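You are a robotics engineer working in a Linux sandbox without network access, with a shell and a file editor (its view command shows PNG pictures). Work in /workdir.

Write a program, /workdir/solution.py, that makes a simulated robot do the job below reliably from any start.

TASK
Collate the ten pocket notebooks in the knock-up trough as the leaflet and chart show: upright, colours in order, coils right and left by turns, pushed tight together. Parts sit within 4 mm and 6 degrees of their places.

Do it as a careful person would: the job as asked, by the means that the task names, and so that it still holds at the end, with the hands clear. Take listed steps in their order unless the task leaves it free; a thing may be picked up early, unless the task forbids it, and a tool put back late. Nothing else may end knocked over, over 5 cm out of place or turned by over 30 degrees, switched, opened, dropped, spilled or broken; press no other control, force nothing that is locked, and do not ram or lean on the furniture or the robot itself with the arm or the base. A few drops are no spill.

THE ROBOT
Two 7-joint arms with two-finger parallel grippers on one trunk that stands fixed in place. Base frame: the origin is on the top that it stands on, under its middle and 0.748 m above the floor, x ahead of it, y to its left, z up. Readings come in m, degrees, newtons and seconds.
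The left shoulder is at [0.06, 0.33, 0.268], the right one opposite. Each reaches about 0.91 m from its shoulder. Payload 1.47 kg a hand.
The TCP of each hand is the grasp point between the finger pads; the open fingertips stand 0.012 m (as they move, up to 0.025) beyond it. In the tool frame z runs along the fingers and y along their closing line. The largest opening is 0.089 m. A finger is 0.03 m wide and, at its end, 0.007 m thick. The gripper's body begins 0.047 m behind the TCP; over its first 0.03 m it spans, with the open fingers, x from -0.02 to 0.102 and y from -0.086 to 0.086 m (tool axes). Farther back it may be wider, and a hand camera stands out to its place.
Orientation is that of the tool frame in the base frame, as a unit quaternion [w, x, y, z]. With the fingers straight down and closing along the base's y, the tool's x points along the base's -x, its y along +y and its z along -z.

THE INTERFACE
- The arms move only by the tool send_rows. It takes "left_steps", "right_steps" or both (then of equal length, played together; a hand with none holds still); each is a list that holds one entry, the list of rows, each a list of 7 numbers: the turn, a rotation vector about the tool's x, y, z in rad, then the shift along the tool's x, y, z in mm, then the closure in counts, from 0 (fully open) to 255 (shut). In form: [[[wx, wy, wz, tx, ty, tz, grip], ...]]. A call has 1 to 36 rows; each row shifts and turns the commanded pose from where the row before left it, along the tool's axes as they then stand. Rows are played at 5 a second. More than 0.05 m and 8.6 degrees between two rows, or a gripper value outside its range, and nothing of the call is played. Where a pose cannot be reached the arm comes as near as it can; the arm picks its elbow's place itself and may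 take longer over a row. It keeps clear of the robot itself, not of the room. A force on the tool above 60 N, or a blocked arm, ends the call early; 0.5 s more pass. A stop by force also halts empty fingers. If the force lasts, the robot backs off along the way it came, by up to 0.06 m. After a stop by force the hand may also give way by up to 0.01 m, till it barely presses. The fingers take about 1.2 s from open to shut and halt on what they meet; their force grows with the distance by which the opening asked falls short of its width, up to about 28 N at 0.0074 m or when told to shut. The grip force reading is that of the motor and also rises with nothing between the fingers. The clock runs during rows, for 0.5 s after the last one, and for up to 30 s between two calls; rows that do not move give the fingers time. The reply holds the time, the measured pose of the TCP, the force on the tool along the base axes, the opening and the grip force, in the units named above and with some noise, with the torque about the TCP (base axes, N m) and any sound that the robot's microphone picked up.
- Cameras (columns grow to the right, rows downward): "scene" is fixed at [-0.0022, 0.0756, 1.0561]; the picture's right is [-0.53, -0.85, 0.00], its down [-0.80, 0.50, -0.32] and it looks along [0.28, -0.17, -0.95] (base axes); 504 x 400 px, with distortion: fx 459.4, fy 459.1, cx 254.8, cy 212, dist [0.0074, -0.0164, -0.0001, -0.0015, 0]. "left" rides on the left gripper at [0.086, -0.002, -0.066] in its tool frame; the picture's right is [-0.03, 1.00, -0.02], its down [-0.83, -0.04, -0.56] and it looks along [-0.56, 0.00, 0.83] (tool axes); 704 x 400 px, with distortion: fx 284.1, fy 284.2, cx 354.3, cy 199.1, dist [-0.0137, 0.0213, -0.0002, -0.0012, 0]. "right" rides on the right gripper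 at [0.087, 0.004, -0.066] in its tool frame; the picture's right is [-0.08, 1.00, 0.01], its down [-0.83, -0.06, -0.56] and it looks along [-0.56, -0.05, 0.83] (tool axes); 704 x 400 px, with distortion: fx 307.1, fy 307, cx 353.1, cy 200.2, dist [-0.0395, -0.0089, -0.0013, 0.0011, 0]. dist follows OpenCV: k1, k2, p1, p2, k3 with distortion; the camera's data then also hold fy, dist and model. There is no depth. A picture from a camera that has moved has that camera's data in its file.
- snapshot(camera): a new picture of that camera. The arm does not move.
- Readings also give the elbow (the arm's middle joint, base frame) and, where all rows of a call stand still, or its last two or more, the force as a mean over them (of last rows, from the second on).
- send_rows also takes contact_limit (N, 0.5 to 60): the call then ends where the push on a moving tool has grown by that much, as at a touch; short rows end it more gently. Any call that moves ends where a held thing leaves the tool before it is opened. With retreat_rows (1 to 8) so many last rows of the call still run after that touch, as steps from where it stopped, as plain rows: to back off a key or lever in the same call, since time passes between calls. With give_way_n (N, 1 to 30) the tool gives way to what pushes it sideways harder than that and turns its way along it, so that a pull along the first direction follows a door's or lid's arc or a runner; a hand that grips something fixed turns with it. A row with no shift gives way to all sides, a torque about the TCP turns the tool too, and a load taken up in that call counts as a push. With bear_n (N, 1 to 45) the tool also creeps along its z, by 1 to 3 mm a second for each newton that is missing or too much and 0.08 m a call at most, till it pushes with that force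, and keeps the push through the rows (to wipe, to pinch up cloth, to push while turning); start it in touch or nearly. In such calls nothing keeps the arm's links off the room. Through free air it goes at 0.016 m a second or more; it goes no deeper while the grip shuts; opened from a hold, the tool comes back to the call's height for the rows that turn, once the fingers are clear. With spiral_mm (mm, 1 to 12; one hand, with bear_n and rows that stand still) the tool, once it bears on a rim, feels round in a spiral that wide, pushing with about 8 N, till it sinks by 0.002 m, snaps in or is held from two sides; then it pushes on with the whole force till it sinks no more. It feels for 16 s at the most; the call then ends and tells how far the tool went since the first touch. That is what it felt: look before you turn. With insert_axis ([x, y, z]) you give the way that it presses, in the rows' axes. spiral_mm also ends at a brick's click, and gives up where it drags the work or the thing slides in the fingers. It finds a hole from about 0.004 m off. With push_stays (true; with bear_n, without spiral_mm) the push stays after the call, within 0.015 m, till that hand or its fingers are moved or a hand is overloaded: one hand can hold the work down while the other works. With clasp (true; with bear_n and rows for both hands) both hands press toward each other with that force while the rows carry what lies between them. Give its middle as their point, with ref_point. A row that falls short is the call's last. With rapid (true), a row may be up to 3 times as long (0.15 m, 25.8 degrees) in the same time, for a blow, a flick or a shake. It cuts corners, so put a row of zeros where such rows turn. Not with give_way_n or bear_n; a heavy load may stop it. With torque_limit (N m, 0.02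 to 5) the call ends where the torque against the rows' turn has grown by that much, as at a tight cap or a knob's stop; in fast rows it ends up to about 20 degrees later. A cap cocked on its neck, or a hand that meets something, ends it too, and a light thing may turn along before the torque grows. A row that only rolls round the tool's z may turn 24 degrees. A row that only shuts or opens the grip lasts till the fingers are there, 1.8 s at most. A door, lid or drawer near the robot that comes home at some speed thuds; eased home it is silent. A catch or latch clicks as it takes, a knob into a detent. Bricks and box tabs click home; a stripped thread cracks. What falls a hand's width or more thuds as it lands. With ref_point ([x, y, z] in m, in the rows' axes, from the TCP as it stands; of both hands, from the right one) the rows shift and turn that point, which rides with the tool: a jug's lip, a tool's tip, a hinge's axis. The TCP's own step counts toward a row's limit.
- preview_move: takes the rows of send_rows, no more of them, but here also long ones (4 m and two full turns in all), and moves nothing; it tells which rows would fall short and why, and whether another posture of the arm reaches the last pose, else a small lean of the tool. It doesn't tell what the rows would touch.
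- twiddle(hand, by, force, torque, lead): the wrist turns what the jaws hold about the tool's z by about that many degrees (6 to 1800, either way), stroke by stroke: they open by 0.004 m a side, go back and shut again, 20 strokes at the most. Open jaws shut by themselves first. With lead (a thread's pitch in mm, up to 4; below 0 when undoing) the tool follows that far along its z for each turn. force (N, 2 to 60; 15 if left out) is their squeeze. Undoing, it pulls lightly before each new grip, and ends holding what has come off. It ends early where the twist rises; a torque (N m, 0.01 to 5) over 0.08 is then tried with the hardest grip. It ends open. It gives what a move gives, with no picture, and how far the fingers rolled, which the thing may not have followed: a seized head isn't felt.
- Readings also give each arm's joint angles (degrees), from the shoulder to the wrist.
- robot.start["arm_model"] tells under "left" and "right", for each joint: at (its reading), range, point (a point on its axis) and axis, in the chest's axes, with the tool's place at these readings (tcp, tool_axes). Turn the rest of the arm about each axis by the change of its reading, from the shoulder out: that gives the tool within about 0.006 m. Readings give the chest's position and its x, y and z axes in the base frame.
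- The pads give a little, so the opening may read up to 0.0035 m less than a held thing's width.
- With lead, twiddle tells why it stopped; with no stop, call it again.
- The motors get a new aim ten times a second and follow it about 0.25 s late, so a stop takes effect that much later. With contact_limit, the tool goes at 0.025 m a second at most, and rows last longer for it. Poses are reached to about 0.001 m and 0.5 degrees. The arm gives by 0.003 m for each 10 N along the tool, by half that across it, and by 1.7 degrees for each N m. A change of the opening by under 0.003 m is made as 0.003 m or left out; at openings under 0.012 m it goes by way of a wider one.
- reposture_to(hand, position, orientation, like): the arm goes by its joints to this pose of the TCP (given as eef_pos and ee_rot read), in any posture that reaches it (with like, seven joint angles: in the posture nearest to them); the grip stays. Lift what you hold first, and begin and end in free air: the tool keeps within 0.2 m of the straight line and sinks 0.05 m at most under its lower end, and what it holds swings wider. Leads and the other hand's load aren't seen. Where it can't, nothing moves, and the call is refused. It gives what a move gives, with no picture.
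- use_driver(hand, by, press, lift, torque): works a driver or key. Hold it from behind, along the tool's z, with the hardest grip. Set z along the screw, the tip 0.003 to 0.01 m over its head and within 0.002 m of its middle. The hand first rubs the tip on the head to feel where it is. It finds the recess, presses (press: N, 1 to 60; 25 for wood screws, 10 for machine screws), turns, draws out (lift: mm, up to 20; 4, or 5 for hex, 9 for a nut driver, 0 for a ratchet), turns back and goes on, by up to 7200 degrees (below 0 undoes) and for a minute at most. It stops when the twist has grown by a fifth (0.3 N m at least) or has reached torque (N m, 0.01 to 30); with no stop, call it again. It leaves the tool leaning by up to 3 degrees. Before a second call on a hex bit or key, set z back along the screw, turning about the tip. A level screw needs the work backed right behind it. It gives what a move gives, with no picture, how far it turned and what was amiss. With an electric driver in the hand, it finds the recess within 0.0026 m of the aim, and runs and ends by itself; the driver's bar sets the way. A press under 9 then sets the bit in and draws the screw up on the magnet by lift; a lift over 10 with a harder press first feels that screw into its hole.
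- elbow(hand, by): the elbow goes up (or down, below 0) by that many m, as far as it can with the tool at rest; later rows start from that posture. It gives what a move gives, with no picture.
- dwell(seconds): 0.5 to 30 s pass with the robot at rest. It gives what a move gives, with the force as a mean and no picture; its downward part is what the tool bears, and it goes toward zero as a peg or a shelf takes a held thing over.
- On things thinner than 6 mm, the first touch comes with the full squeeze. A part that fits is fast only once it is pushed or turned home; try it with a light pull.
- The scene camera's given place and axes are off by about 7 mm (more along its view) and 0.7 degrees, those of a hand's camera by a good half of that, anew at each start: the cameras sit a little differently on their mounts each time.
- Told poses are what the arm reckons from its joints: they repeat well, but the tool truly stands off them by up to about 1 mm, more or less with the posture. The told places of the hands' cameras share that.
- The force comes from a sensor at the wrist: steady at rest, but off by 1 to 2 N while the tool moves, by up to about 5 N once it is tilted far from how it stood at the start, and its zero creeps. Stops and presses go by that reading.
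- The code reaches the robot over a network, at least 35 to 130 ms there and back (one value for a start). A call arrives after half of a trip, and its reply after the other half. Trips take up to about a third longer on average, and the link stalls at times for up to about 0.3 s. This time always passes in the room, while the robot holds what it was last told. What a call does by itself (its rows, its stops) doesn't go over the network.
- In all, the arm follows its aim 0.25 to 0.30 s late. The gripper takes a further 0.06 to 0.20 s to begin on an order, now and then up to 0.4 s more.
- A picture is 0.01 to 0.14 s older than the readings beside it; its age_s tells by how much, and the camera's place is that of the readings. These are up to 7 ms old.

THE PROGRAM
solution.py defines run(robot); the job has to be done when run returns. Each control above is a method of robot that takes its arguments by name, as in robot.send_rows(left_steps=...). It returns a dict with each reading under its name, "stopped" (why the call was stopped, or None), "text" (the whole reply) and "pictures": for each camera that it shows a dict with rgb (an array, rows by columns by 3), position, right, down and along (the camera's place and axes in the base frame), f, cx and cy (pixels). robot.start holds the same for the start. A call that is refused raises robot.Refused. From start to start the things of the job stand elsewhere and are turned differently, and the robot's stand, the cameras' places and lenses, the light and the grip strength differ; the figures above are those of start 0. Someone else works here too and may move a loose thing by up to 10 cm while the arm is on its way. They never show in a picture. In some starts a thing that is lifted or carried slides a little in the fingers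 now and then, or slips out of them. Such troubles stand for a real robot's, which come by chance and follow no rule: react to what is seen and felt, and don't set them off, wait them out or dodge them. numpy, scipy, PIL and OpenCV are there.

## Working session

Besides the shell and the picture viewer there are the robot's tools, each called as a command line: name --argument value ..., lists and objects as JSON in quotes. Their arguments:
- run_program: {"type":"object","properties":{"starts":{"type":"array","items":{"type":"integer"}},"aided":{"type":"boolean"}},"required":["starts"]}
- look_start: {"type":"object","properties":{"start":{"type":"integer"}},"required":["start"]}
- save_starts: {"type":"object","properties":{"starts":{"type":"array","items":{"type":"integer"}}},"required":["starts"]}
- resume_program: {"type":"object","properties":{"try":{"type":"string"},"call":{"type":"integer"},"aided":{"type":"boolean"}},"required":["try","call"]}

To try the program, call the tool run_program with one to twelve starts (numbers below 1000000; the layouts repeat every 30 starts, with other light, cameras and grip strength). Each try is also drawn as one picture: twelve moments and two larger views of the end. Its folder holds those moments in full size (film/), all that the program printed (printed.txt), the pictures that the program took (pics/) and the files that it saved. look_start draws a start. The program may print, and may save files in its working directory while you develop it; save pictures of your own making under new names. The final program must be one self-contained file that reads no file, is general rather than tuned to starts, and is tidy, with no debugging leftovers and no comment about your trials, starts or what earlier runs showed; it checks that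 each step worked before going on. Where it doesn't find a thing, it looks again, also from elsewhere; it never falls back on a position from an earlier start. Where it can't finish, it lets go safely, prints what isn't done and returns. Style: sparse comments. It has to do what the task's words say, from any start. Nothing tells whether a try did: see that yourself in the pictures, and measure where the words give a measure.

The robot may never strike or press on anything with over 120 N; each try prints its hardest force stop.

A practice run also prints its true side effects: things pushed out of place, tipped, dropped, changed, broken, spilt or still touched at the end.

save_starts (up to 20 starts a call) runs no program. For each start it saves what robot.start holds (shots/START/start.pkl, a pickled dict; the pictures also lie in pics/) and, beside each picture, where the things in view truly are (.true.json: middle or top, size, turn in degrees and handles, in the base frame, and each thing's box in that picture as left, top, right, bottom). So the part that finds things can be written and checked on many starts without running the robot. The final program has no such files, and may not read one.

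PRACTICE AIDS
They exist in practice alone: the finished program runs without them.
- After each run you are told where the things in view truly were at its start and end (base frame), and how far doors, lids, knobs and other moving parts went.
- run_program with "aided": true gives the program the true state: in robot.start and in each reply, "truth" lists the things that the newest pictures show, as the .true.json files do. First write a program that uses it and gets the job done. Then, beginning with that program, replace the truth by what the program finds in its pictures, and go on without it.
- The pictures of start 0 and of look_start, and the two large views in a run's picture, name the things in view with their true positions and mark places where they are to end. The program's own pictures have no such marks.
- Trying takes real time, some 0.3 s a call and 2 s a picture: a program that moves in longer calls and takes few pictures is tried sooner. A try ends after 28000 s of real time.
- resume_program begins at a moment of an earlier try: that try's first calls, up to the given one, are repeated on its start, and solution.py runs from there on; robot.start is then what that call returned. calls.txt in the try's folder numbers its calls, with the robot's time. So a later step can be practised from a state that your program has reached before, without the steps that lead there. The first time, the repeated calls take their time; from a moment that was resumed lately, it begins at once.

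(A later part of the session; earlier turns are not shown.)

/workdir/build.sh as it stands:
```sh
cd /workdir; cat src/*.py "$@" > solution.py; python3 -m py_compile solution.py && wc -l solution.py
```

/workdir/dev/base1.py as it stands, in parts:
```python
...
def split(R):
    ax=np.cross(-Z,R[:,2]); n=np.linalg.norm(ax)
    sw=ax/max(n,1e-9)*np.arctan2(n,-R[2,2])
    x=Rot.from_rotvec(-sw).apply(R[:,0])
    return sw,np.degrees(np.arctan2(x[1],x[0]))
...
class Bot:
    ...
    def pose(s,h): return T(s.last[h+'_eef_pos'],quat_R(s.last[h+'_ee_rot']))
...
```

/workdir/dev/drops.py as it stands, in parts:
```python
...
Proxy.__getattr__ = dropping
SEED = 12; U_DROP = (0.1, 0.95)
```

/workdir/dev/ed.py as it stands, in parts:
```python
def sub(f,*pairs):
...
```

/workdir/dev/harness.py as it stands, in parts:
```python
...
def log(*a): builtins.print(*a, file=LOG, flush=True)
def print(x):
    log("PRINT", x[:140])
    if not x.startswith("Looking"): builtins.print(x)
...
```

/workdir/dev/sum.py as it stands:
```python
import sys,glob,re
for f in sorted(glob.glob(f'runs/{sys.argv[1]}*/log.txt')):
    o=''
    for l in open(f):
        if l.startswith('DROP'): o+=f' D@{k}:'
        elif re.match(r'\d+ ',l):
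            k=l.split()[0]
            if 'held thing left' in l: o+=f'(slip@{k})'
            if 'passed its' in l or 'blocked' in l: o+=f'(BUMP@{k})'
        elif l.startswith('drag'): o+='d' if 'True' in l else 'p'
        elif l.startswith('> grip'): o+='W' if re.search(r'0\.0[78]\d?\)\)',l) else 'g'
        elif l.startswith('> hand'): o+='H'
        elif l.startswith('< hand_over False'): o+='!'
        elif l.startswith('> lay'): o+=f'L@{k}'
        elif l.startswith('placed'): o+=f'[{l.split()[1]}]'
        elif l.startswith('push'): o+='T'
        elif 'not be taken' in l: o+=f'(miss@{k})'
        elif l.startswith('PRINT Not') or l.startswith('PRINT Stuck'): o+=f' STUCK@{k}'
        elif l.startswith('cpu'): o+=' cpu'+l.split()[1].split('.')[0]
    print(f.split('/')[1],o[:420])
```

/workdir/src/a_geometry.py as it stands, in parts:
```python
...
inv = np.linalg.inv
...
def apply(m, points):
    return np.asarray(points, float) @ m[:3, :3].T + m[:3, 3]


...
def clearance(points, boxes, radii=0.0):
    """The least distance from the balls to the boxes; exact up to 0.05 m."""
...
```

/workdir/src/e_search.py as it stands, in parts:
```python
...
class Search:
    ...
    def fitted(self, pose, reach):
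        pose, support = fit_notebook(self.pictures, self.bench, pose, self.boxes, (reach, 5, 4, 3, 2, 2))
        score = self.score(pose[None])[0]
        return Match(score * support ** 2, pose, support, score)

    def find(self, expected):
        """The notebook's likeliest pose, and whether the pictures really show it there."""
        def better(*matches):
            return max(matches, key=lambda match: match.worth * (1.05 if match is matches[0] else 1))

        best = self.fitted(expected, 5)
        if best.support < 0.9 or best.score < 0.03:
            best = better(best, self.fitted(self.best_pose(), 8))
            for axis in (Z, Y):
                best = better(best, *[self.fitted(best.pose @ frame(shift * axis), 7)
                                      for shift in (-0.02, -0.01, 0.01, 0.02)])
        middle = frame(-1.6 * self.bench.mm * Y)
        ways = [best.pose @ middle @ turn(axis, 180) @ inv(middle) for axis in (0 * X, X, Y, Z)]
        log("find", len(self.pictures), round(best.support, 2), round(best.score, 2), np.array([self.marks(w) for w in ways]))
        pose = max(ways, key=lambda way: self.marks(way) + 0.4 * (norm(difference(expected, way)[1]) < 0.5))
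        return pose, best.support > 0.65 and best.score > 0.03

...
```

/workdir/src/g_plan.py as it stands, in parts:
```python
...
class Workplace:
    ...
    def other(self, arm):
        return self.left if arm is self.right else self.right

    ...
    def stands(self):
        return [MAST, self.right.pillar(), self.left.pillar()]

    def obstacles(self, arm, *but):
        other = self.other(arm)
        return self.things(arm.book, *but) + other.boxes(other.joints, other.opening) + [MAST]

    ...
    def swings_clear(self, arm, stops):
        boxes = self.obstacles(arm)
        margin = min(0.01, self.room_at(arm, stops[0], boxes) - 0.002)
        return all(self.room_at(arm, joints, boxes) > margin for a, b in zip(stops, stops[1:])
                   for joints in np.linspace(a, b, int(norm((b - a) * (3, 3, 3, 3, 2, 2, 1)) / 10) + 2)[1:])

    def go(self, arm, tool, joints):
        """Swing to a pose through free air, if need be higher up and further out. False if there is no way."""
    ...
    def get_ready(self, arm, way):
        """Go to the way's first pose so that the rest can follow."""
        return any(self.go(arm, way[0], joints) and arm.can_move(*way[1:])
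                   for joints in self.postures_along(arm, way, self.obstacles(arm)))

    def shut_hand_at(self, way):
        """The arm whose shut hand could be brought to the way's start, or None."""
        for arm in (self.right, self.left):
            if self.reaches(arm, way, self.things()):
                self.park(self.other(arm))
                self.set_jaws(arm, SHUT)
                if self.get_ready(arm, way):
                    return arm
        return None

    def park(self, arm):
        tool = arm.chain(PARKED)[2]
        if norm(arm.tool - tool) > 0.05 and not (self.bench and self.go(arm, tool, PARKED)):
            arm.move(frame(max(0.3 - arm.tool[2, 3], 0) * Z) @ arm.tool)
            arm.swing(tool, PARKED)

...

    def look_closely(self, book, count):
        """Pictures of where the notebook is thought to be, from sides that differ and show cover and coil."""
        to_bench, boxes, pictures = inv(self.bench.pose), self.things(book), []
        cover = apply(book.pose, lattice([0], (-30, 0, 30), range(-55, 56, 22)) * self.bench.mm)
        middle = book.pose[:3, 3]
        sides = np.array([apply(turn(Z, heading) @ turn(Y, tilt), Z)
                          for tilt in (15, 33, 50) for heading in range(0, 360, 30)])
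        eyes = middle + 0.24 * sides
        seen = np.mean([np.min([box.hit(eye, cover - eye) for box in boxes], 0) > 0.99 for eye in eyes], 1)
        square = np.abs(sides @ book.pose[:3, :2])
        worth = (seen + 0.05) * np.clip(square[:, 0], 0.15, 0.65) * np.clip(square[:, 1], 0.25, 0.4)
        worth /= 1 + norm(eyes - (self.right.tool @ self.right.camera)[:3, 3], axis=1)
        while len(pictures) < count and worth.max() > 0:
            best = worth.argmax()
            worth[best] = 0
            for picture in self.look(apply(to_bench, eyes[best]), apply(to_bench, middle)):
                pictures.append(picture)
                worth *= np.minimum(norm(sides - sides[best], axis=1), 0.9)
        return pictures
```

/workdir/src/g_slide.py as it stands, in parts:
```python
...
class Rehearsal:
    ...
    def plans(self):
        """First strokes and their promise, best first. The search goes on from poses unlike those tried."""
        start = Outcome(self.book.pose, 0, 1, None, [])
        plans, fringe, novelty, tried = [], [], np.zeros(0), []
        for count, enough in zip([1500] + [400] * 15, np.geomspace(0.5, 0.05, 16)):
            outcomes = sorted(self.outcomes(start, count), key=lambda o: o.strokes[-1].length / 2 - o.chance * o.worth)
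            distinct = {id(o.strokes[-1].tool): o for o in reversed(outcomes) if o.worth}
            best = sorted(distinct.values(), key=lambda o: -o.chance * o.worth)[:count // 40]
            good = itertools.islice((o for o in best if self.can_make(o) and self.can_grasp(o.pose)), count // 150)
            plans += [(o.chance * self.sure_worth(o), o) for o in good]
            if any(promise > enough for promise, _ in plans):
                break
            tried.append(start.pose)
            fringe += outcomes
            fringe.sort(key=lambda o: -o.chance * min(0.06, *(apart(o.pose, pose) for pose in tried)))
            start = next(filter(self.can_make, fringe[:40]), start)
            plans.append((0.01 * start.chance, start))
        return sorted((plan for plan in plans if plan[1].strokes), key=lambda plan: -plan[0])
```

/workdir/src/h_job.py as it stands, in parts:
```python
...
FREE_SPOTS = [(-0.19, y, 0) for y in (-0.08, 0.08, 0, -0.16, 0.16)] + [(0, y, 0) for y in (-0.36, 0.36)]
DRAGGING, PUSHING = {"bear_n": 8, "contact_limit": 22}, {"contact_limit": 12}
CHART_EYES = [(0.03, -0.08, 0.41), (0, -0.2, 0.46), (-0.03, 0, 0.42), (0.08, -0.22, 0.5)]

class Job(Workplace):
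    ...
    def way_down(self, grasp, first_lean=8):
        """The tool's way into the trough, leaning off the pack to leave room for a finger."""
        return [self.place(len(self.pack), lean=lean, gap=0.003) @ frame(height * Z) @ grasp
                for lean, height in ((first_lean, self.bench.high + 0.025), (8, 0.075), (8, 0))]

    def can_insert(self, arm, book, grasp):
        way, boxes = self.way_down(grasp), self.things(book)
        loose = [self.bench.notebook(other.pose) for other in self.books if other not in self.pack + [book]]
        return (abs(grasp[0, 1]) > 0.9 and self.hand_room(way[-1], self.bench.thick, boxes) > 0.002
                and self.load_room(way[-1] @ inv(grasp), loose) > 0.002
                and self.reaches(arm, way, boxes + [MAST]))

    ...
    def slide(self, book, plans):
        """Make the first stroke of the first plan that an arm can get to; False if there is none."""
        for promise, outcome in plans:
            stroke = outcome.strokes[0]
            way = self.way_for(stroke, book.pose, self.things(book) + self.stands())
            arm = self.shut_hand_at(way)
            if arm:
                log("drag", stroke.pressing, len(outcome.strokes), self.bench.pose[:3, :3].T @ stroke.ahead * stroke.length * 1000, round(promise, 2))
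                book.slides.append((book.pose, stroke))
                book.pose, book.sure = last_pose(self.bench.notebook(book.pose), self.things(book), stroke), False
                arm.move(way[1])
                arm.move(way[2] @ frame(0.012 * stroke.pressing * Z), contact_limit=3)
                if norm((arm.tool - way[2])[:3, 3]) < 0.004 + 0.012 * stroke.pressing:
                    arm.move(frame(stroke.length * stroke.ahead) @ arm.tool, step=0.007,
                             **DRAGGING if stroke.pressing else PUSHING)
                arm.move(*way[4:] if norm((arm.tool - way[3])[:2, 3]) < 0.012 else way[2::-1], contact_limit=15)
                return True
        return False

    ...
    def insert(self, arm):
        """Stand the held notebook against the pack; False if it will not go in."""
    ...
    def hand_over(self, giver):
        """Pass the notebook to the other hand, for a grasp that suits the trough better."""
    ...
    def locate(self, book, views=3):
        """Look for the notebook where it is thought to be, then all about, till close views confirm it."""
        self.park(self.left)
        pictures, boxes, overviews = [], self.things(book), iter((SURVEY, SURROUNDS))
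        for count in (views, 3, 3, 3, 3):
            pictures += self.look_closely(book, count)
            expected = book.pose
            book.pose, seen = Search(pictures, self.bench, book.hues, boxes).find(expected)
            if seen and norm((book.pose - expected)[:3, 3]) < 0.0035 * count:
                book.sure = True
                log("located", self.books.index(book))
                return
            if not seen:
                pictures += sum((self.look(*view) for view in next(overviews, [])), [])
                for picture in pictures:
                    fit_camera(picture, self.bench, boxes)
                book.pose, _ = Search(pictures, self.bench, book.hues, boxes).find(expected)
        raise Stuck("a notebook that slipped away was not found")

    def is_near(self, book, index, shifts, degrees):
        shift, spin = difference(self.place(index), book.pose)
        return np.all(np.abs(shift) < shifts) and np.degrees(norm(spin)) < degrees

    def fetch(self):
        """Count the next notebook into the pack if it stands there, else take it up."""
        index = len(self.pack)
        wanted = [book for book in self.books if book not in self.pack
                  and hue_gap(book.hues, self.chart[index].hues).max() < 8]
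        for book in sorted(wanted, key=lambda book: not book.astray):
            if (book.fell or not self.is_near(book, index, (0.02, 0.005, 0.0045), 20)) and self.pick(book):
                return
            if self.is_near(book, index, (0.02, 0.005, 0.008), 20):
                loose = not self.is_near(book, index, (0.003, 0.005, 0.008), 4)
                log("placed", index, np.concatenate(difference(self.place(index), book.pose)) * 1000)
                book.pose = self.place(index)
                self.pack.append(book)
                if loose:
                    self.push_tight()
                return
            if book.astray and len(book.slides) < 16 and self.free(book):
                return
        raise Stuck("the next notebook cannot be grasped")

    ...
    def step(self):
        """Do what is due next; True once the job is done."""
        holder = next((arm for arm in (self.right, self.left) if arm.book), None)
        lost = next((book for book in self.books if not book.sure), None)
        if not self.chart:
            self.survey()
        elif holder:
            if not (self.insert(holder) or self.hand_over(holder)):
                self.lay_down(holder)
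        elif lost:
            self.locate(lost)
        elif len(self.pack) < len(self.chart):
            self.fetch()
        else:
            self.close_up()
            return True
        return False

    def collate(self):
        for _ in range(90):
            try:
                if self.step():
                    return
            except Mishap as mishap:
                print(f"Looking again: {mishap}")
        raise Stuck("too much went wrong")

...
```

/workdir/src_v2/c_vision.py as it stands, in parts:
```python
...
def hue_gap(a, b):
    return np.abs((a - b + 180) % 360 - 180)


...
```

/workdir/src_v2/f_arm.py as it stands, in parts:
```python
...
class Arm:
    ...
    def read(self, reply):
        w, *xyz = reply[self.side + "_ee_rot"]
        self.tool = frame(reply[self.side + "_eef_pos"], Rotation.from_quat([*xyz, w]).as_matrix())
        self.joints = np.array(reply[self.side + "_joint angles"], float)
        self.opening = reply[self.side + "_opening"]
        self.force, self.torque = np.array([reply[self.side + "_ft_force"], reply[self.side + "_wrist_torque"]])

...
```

```bash
cd /workdir && cat > /tmp/e.py <<'EOF'
import sys; sys.path.insert(0,'/workdir/dev')
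from ed import sub
sub('/workdir/src/h_job.py',
'''        """The tool's way into the trough, leaning off the pack to leave room for a finger."""
''','''        """The tool's way into the trough, leaning off the pack to leave room for a finger."""
''',
'''        self.park(self.other(arm))
        if not (self.can_insert(arm, arm.book, arm.grasp)
                and any(self.get_ready(arm, self.way_down(arm.grasp, lean)) for lean in (36, 28, 20, 8))
''','''        self.park(self.other(arm))
        if not (self.can_insert(arm, arm.book, arm.grasp)
                and any(self.get_ready(arm, self.way_down(arm.grasp, lean)) for lean in CARRYING_LEANS)
''',
'''CHART_EYES = [''','''CARRYING_LEANS = (36, 28, 20, 8)  # a notebook that slips while it leans forward topples away from the boards
CHART_EYES = [''',
'''        boxes = self.obstacles(arm)
        spots = sorted(FREE_SPOTS, key=lambda spot: -clearance(apply(self.bench.pose, [spot]), self.stands(), 0.1))
''','''        boxes = self.obstacles(arm)
        lanes = [apply(inv(self.bench.pose), book.pose[:3, 3])[1] for book in self.books
                 if book.astray and book not in self.pack + [arm.book]]
        spots = sorted(FREE_SPOTS, key=lambda spot: (-clearance(apply(self.bench.pose, [spot]), self.stands(), 0.1),
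                                                     sum(abs(spot[1] - y) < 0.13 for y in lanes)))
''',
'''            pictures += self.look_closely(book, count)
            expected = book.pose
''','''            pictures += self.look_closely(book, count, 0.24) or self.look_closely(book, count, 0.38)
            expected = book.pose
''',
'''    def is_near(self''','''    def is_due(self, book):
        return book not in self.pack and hue_gap(book.hues, self.chart[len(self.pack)].hues).max() < 8

    def is_near(self''',
'''        wanted = [book for book in self.books if book not in self.pack
                  and hue_gap(book.hues, self.chart[index].hues).max() < 8]
        for book in sorted(wanted, key=lambda book: not book.astray):
''','''        for book in sorted(filter(self.is_due, self.books), key=lambda book: not book.astray):
''',
'''            if not (self.insert(holder) or self.hand_over(holder)):
''','''            if not (self.is_due(holder.book) and (self.insert(holder) or self.hand_over(holder))):
''',
'range(90)','range(150)',
'''            arm = self.shut_hand_at(way)
            if arm:
                log("drag"''','''            arm = way and self.shut_hand_at(way)
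            if arm:
                log("drag"''')
sub('/workdir/src/g_plan.py','def look_closely(self, book, count):','def look_closely(self, book, count, distance):','middle + 0.24 * sides','middle + distance * sides')
sub('/workdir/src/e_search.py','''        best = self.fitted(expected, 5)
''','''        if not self.pictures:
            return expected, False
        best = self.fitted(expected, 5)
''')
sub('/workdir/src/g_slide.py','plans, fringe, novelty, tried = [], [], np.zeros(0), []','plans, fringe, tried = [], [], []',
'''            plans.append((0.01 * start.chance, start))
''','''            forward = (self.book.pose - start.pose)[:3, 3] @ self.bench.pose[:3, 0]
            plans.append((start.chance * np.clip(0.01 + forward / 2, 0.001, 0.04), start))
''')
EOF
python3 /tmp/e.py; grep -n "look_closely" -r src dev/*.py | head; cat dev/lib.py | head -30; sh build.sh dev/harness.py; tail -30 runs/038_start26/log.txt | cut -c1-200
```

```text
src/g_plan.py:174:    def look_closely(self, book, count, distance):
src/h_job.py:303:            pictures += self.look_closely(book, count, 0.24) or self.look_closely(book, count, 0.38)
import sys,pickle,glob,re,os
os.environ['OMP_NUM_THREADS']=os.environ['OPENBLAS_NUM_THREADS']='1'
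sys.path.insert(0,'/workdir'); from mont import mont
for f in sorted(glob.glob('/workdir/src/*.py')): exec(compile(open(f).read(),f,'exec'))
np.set_printoptions(suppress=True,precision=1,linewidth=200)
def tool_of(d,h):
    q=d[h+'_ee_rot']; return frame(d[h+'_eef_pos'],Rotation.from_quat([*q[1:],q[0]]).as_matrix())
def loadpic(f,E=np.eye(4),opening=0.0887):
    d=pickle.load(open(f,'rb')); h=list(d['pictures'])[0]
    st=pickle.load(open('/workdir/shots/%s/start.pkl'%re.search(r'start(\d+)',f)[1],'rb'))
    tool=camera_pose(d['pictures'][h])@inv(camera_pose(st['pictures'][h]))@tool_of(st,h)
    w=white_of(pickle.load(open(os.path.dirname(f)+f'/{h}0.pkl','rb'))['pictures'][h])
    p=Picture(d['pictures'][h],tool,opening,E,w); p.truth=d.get('truth'); p.tool=tool; return p
def draw(p,boxes,occl=None,sc=2,col=(0,255,0),im=None):
    if im is None:
        im=cv2.resize(np.clip(p.rgb[...,::-1]*(0.6+0.4*p.free[...,None]),0,255).astype(np.uint8),None,fx=sc,fy=sc,interpolation=cv2.INTER_CUBIC)
    for b in boxes:
        pts=apply(b.pose,b.edges(0.003)[0]*b.half); pts=pts[p.sees(pts,occl or boxes)]
        for q in (p.project(pts)+.5)*sc-.5: cv2.circle(im,tuple(np.round(q).astype(int)),0 if sc<2 else 1,col,-1)
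    return im
RUNS=['007_start%d'%i for i in (0,1,2,3,4,5,6,7,8,9,10,14)]+['006_start12','006_start25','005_start13','005_start11']
def snap(run,n,E=None):
    d=pickle.load(open(f'/workdir/runs/{run}/s{n}.pkl','rb'))
    p=Picture(d['data'],camera_pose(d['data'])@inv(d['camera']),d['opening'],d['E'] if E is None else E,white_of(d['data']) if d['white'] is None else d['white']); p.d=d
    p.bench=d['bench'] and Bench(*d['bench']); p.truth=[t for t in d['truth'] or [] if t['name']=='pocket notebook']; return p
log=lambda *a:None
1636 solution.py
259 repost r 649.5 [-150.  194.  133.] [  71.   16.    3.  116.   40.   66. -150.] F [0.3, 1.1, -0.5] o 0.0884 
260 snap 40
261 repost r 651.6 [-142.  209.  128.] [  71.   25.    3.  105.   36.   74. -144.] F [0.1, 1.2, -0.5] o 0.0884 
262 snap 41
find 3 0.99 9.16 [-7.  -2.7  1.1 -2.8]
263 repost r 663.5 [-136.   75.  207.] [106. -43. -36. 166.   7.  20.  46.] F [0.5, -1.0, -1.0] o 0.0884 
264 repost r 665.9 [-136.   75.  108.] [111. -19. -31. 162.  84.  13. -22.] F [0.7, -0.9, -0.8] o 0.0884 
265 snap 42
266 repost r 674.2 [-137.  156.  147.] [110.  -5. -29. 139.  22.  36. -42.] F [0.5, -0.1, -0.3] o 0.0884 
267 snap 43
268 repost r 678.0 [-114.  152.  138.] [  70.    8.   -1.  125.   39.   60. -156.] F [0.3, 0.5, -0.5] o 0.0884 
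269 snap 44
find 6 0.98 16.66 [  3.   -4.7 -12.   -6.8]
located 6
< LOC [-175.  178.   -2.] n [ 0.1  0.  -1. ] head [-0.9 -0.5 -0.1] err (array([ 0. ,  0.4, -0.5]), 94, 94)
> pick 269  
< pick False cpu 6
> slide 269  
270 send_r r 689.0 [-114.  152.  138.] [  70.    8.   -1.  125.   39.   60. -156.] F [0.3, 0.4, -0.5] o 0.0 
271 repost r 711.2 [-114.  153.  238.] [  69.    0.   -0.  118.   34.   73. -147.] F [0.5, 0.3, -0.4] o 0.0 
272 repost r 714.9 [-115.  153.  238.] [ 66.   0.   2. 118.  34.  73.   0.] F [0.6, 0.1, -0.5] o 0.0 
273 repost r 717.7 [  51. -147.  760.] [ 45.   0. -10.  24.   0. 115.   0.] F [0.3, -1.6, -0.3] o 0.0 
274 repost l 750.9 [-122.  139.   89.] [ 74.  -9.   4. 151.   1.  67.   0.] F [0.2, 0.5, 0.4] o 0.0 
drag True 21 [-45.   77.9   0. ]
276 send_r l 754.4 [-121.  167.   35.] [ 73.  -5.   5. 158.   1.  55.   0.] F [0.4, 0.2, 1.5] o 0.0 nd): the force on the tool changed by as much as w
277 send_r l 758.6 [-166.  250.   25.] [ 81. -18.  11. 173.  13.  52.   4.] F [0.2, 0.4, 0.4] o 0.0 
278 send_r l 762.1 [-165.  215.   87.] [ 78. -24.  10. 164.  10.  68.   4.] F [0.0, 0.3, 0.6] o 0.0 
< slide True cpu 55
> locate 278  
279 repost l 765.7 [113. 112. 759.] [ 44.  -1.  -8.  28.  -0. 114.   0.] F [-0.1, 0.7, 0.0] o 0.0 
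```

```bash
cd /workdir && python3 dev/mkresume.py 038_start11:340 038_start18:179 038_start26:241 037_start28:557 037_start0:428 037_start9:352 037_start18:646 && ls runs | tail -3; grep -c . runs/038_start11/calls.txt; sed -n 338,342p runs/038_start11/calls.txt | cut -c1-150
```

```text
1652 solution.py
038_start3
038_start5
038_start9
338
338 772.2 s reposture_to
```

resume_program --try "038_start11" --call 340 --aided true

```text
refused: call: 1 to 338 in that try
```

```bash
cd /workdir && cat > dev/kmap.py <<'EOF'
import sys,re
for a in sys.argv[1:]:
    run,k=a.split(':'); n=0
    for l in open(f'runs/{run}/log.txt'):
        m=re.match(r'(\d+) (\w+)',l)
        if m and int(m[1])<=int(k) and m[2]!='preview' and 'REFUSED' not in l: n+=1; last=l
    C=open(f'runs/{run}/calls.txt').read().split('\n')
    print(a,n,last[:30].strip(),'|',C[n-2][:30],'|',C[n-1][:30],'|',C[n][:30] if n<len(C) else '')
EOF
python3 dev/kmap.py 038_start11:340 038_start18:179 038_start26:241 037_start28:557 037_start0:428 037_start9:352 037_start18:646; cut -d' ' -f4 runs/038_start11/calls.txt | sort | uniq -c; grep -E '^(339|340|341|342) ' runs/038_start11/log.txt | cut -c1-80; tail -6 runs/038_start11/calls.txt
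```

```text
038_start11:340 312 340 snap 60 | 311 666.5 s reposture_to | 312 666.6 s snapshot | 313 683.8 s reposture_to
038_start18:179 168 179 snap 33 | 167 326.7 s snapshot | 168 329.6 s reposture_to | 169 329.7 s snapshot
038_start26:241 223 241 snap 38 | 222 503.2 s send_rows | 223 506.6 s send_rows | 224 508.3 s send_rows
037_start28:557 517 557 snap 97 | 516 1084.2 s preview_move | 517 1087.7 s send_rows | 518 1089.1 s send_rows
037_start0:428 384 428 snap 63 | 383 872.3 s reposture_to | 384 875.5 s reposture_to | 385 891.5 s send_rows
037_start9:352 321 352 snap 46 | 320 623.4 s reposture_to | 321 623.5 s snapshot | 322 626.6 s reposture_to
037_start18:646 597 646 snap 77 | 596 1121.1 s send_rows | 597 1124.8 s reposture_to | 598 1128.2 s reposture_to
     25 preview_move
    120 reposture_to
    132 send_rows
     61 snapshot
339 repost r 745.2 [ -11. -124.  126.] [ 33. -20.   3. 159. -36.  29. 154.] F [0
340 snap 60
341 repost r 772.2 [ -41. -108.  758.] [ 35.   0.  -0.  25.   0. 115.   0.] F [0
333 738.6 s reposture_to
334 738.7 s snapshot
335 744.0 s reposture_to
336 745.2 s reposture_to
337 745.3 s snapshot
338 772.2 s reposture_to
```

```bash
cd /workdir && cat > dev/kmap.py <<'EOF'
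import sys,re
for a in sys.argv[1:]:
    run,k=a.split(':')
    n=int(k)-sum(1 for l in open(f'runs/{run}/log.txt') if 'REFUSED' in l and int(l.split()[0])<=int(k))
    print(a,open(f'runs/{run}/calls.txt').read().split('\n')[n-1])
EOF
python3 dev/kmap.py 038_start11:340 038_start18:179 038_start26:241 037_start28:557 037_start0:428 037_start9:352 037_start18:646
```

```text
038_start11:340 337 745.3 s snapshot
038_start18:179 179 359.5 s snapshot
038_start26:241 241 566.4 s snapshot
037_start28:557 556 1191.6 s snapshot
037_start0:428 413 977.2 s snapshot
037_start9:352 352 707.6 s snapshot
037_start18:646 646 1220.8 s snapshot
```

resume_program --try "038_start11" --call 337 --aided true

```text
start 11: the program ran to its end; ended at 1262 s after 178 calls; force stops 0; side effects: ten green was dropped, not set down; picture: runs/039_start11/film.png
truly, at the start (base frame, m): pocket notebook middle [0.331, 0.177, 0.064], turned -80.0 degrees; pocket notebook middle [0.368, 0.184, 0.064], turned -80.0 degrees; pocket notebook middle [0.404, 0.19, 0.064], turned -80.0 degrees; pocket notebook middle [0.257, 0.164, 0.064], turned -80.0 degrees; pocket notebook middle [0.325, -0.23, 0.064], turned -80.0 degrees; pocket notebook middle [0.362, -0.223, 0.064], turned -80.0 degrees; pocket notebook middle [0.399, -0.217, 0.064], turned -80.0 degrees; pocket notebook middle [0.436, -0.211, 0.064], turned -80.0 degrees; pocket notebook middle [0.294, 0.171, 0.064], turned -80.0 degrees; pocket notebook middle [0.473, -0.204, 0.064], turned -80.0 degrees; leaflet middle [0.599, 0.207, 0.199], turned -82.0 degrees; collating chart middle [0.663, -0.18, 0.195], turned -80.0 degrees
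truly, at the end (base frame, m): pocket notebook middle [0.403, -0.013, 0.077], turned 100.0 degrees; pocket notebook middle [0.326, 0.133, 0.041], turned 10.0 degrees; pocket notebook middle [0.366, 0.056, 0.047], turned -178.0 degrees; pocket notebook middle [0.396, -0.014, 0.079], turned -80.0 degrees; pocket notebook middle [0.389, -0.015, 0.082], turned 100.0 degrees; pocket notebook middle [0.363, -0.223, 0.064], turned -80.0 degrees; pocket notebook middle [0.4, -0.218, 0.064], turned -80.0 degrees; pocket notebook middle [0.434, -0.212, 0.064], turned -80.0 degrees; pocket notebook middle [0.29, 0.17, 0.064], turned -80.0 degrees; pocket notebook middle [0.471, -0.206, 0.064], turned -80.0 degrees; leaflet middle [0.599, 0.207, 0.199], turned -82.0 degrees; collating chart middle [0.663, -0.18, 0.195], turned -80.0 degrees
ok
```

```bash
cd /workdir && python3 dev/sum.py 039; grep -E '^(>|<|drag|PRINT|placed)' runs/039_start11/log.txt | cut -c1-150
```

```text
039_start11 pppppWHg[4]T
> pick 340  
< pick False cpu 4
> slide 340  
drag False 1 [-186.   -0.    0.] 0.76
> locate 347  
< LOC [  39. -141.   22.] n [ 0.  -0.8 -0.5] head [ 1.  0. -0.] err (array([ 0.7, -0.1, -0.1]), 90, 90)
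> pick 365  
< pick False cpu 3
> slide 365  
drag False 2 [  6.7 -25.1   0. ] 0.25
> locate 374  
< LOC [  42. -136.   19.] n [-0.  -0.7 -0.7] head [ 1. -0. -0.] err (array([0.5, 0. , 0.2]), 90, 90)
> pick 389  
< pick False cpu 3
> slide 389  
drag False 2 [-36.  -0.   0.] 0.61
> locate 396  
< LOC [  12. -131.   15.] n [-0.  -0.6 -0.8] head [ 1. -0.  0.] err (array([ 0.9, -0.1, -0.5]), 90, 90)
> pick 403  
< pick False cpu 3
> slide 403  
drag False 1 [-186.   -0.    0.] 0.77
> locate 410  
< LOC [ -41. -120.   -0.] n [ 0.  -0.2 -1. ] head [1. 0. 0.] err (array([0.1, 0.2, 0.2]), 90, 90)
> pick 430  
< pick False cpu 3
> slide 430  
drag False 1 [-136.   -0.    0.] 0.76
> locate 437  
< LOC [-155. -149.   -1.] n [ 0.1 -0.1 -1. ] head [0.8 0.6 0. ] err (array([ 0.6,  0.6, -0.8]), 90, 89)
> pick 455  
> grip 458 right (np.float64(5.3), np.float64(0.074))
> insert 463 right 
< insert False cpu 0
> hand_over 463 right 
> grip 468 left (np.float64(0.5), np.float64(0.007))
> insert 473 left 
> locate 482  
< LOC [30. -4. 74.] n [-0.9  0.   0.5] head [0.5 0.  0.9] err (array([-2. , -4.6,  1.6]), 27, 31)
< insert True cpu 38
placed 4 [ -14.8    3.8    0.7    9.5 -190.7   -6.2]
> push_tight 513  
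< push_tight False cpu 0
PRINT ok
```

View /workdir/runs/039_start11/film.png

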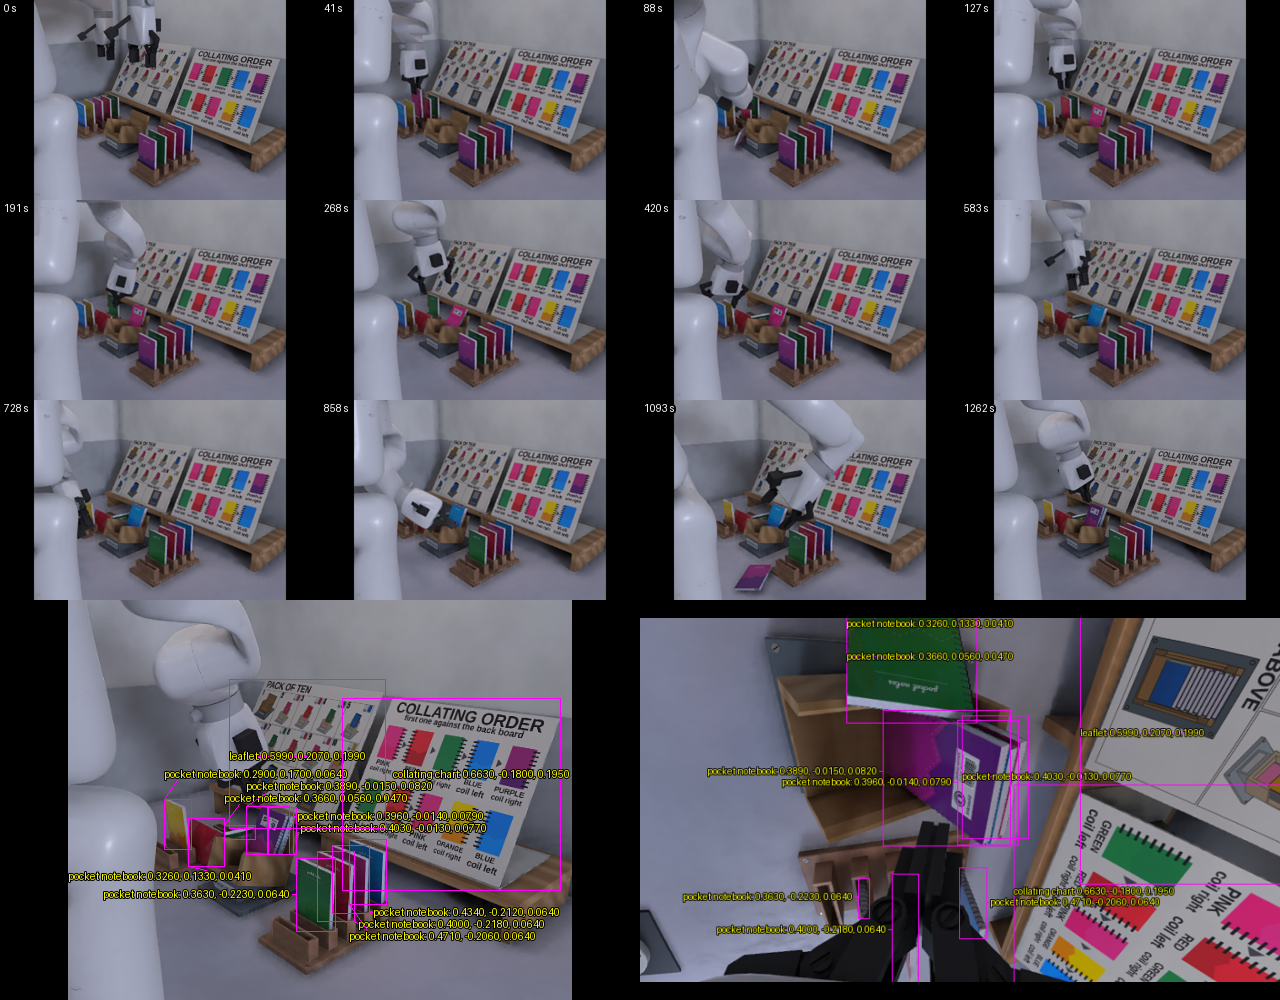

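```bash
cd /workdir && grep -A5 '^drag' runs/039_start11/log.txt | grep -v '^>' | cut -c1-190
```

```text
drag False 1 [-186.   -0.    0.] 0.76
344 send_r r 775.2 [  97. -107.   65.] [  35.    9.   -7.  140.  -14.   16. -149.] F [0.1, -1.1, 1.1] o 0.0 
345 send_r r 777.7 [ 108. -106.   20.] [  35.   18.   -7.  138.  -15.   10. -147.] F [0.0, -0.6, 1.2] o 0.0 
346 send_r r 785.9 [ -80. -105.   20.] [ 51.  -4. -21. 166. -62.   8. -99.] F [0.7, -0.9, 1.2] o 0.0 
347 send_r r 789.2 [ -88. -106.   80.] [  62.  -26.  -27.  170.  -43.   27. -116.] F [0.3, -0.7, 1.2] o 0.0 
--
drag False 2 [  6.7 -25.1   0. ] 0.25
371 send_r r 867.1 [ 98. -97. 105.] [ 40.  31.  -3.  95. -16.  83. 113.] F [-0.6, -1.6, 1.3] o 0.0 
372 send_r r 869.5 [  86. -119.   69.] [ 37.  30.  -1. 103. -18.  76. 114.] F [-0.8, -1.7, 1.7] o 0.0 
373 send_r r 871.2 [  93. -144.   69.] [ 35.  29.  -2. 104. -19.  74. 112.] F [-0.7, -1.7, 1.3] o 0.0 
374 send_r r 874.5 [ 106. -113.  120.] [ 38.  30.  -2.  95. -18.  84. 112.] F [-0.9, -1.8, 1.5] o 0.0 
--
drag False 2 [-36.  -0.   0.] 0.61
393 send_r r 932.6 [ 121. -115.   91.] [  37.   24.    0.  109.  -29.   65. -151.] F [-0.6, -1.5, 2.2] o 0.0 
394 send_r r 935.0 [ 121. -138.   50.] [  35.   27.   -1.  112.  -32.   59. -149.] F [-0.5, -1.7, 1.8] o 0.0 
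395 send_r r 937.1 [  85. -138.   52.] [  36.   22.    0.  120.  -32.   57. -146.] F [0.9, 0.2, 4.5] o 0.0 
396 send_r r 942.2 [  88. -100.  147.] [  38.   15.    4.  111.  -28.   72. -151.] F [-0.7, -1.6, 1.6] o 0.0 
--
drag False 1 [-186.   -0.    0.] 0.77
407 send_r r 983.9 [  89. -105.   73.] [  27.   12.    1.  128.   -0.   39. -161.] F [0.2, -1.2, 1.2] o 0.0 
408 send_r r 986.4 [  90. -106.   27.] [  27.   19.    1.  129.   -1.   32. -161.] F [0.3, -0.7, 1.1] o 0.0 
409 send_r r 994.6 [ -95. -106.   27.] [  32.   -7.    8.  164.    4.   23. -153.] F [0.3, -1.1, 1.1] o 0.0 
410 send_r r 997.8 [ -93. -106.   88.] [  33.  -20.    7.  162.    4.   38. -153.] F [0.5, -1.1, 0.9] o 0.0 
--
drag False 1 [-136.   -0.    0.] 0.76
434 send_r r 1069.5 [  40. -104.   63.] [  37.    6.   -6.  139.    1.   35. -160.] F [0.7, -0.8, 1.4] o 0.0 
435 send_r r 1071.9 [  39. -105.   18.] [  36.   13.   -5.  140.    3.   27. -161.] F [0.5, -0.9, 1.1] o 0.0 
436 send_r r 1078.0 [ -97. -105.   18.] [  41.   -5.   -1.  164.   -0.   21. -150.] F [0.6, -0.8, 1.3] o 0.0 
437 send_r r 1081.2 [ -92. -104.   78.] [  40.  -18.   -1.  162.   -0.   36. -150.] F [0.2, -0.8, 1.3] o 0.0 
```

```bash
cd /workdir && sed -i 's/^SEED = 12/SEED = 13/' dev/drops.py && sh build.sh dev/harness.py dev/drops.py
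```

```text
1661 solution.py
```

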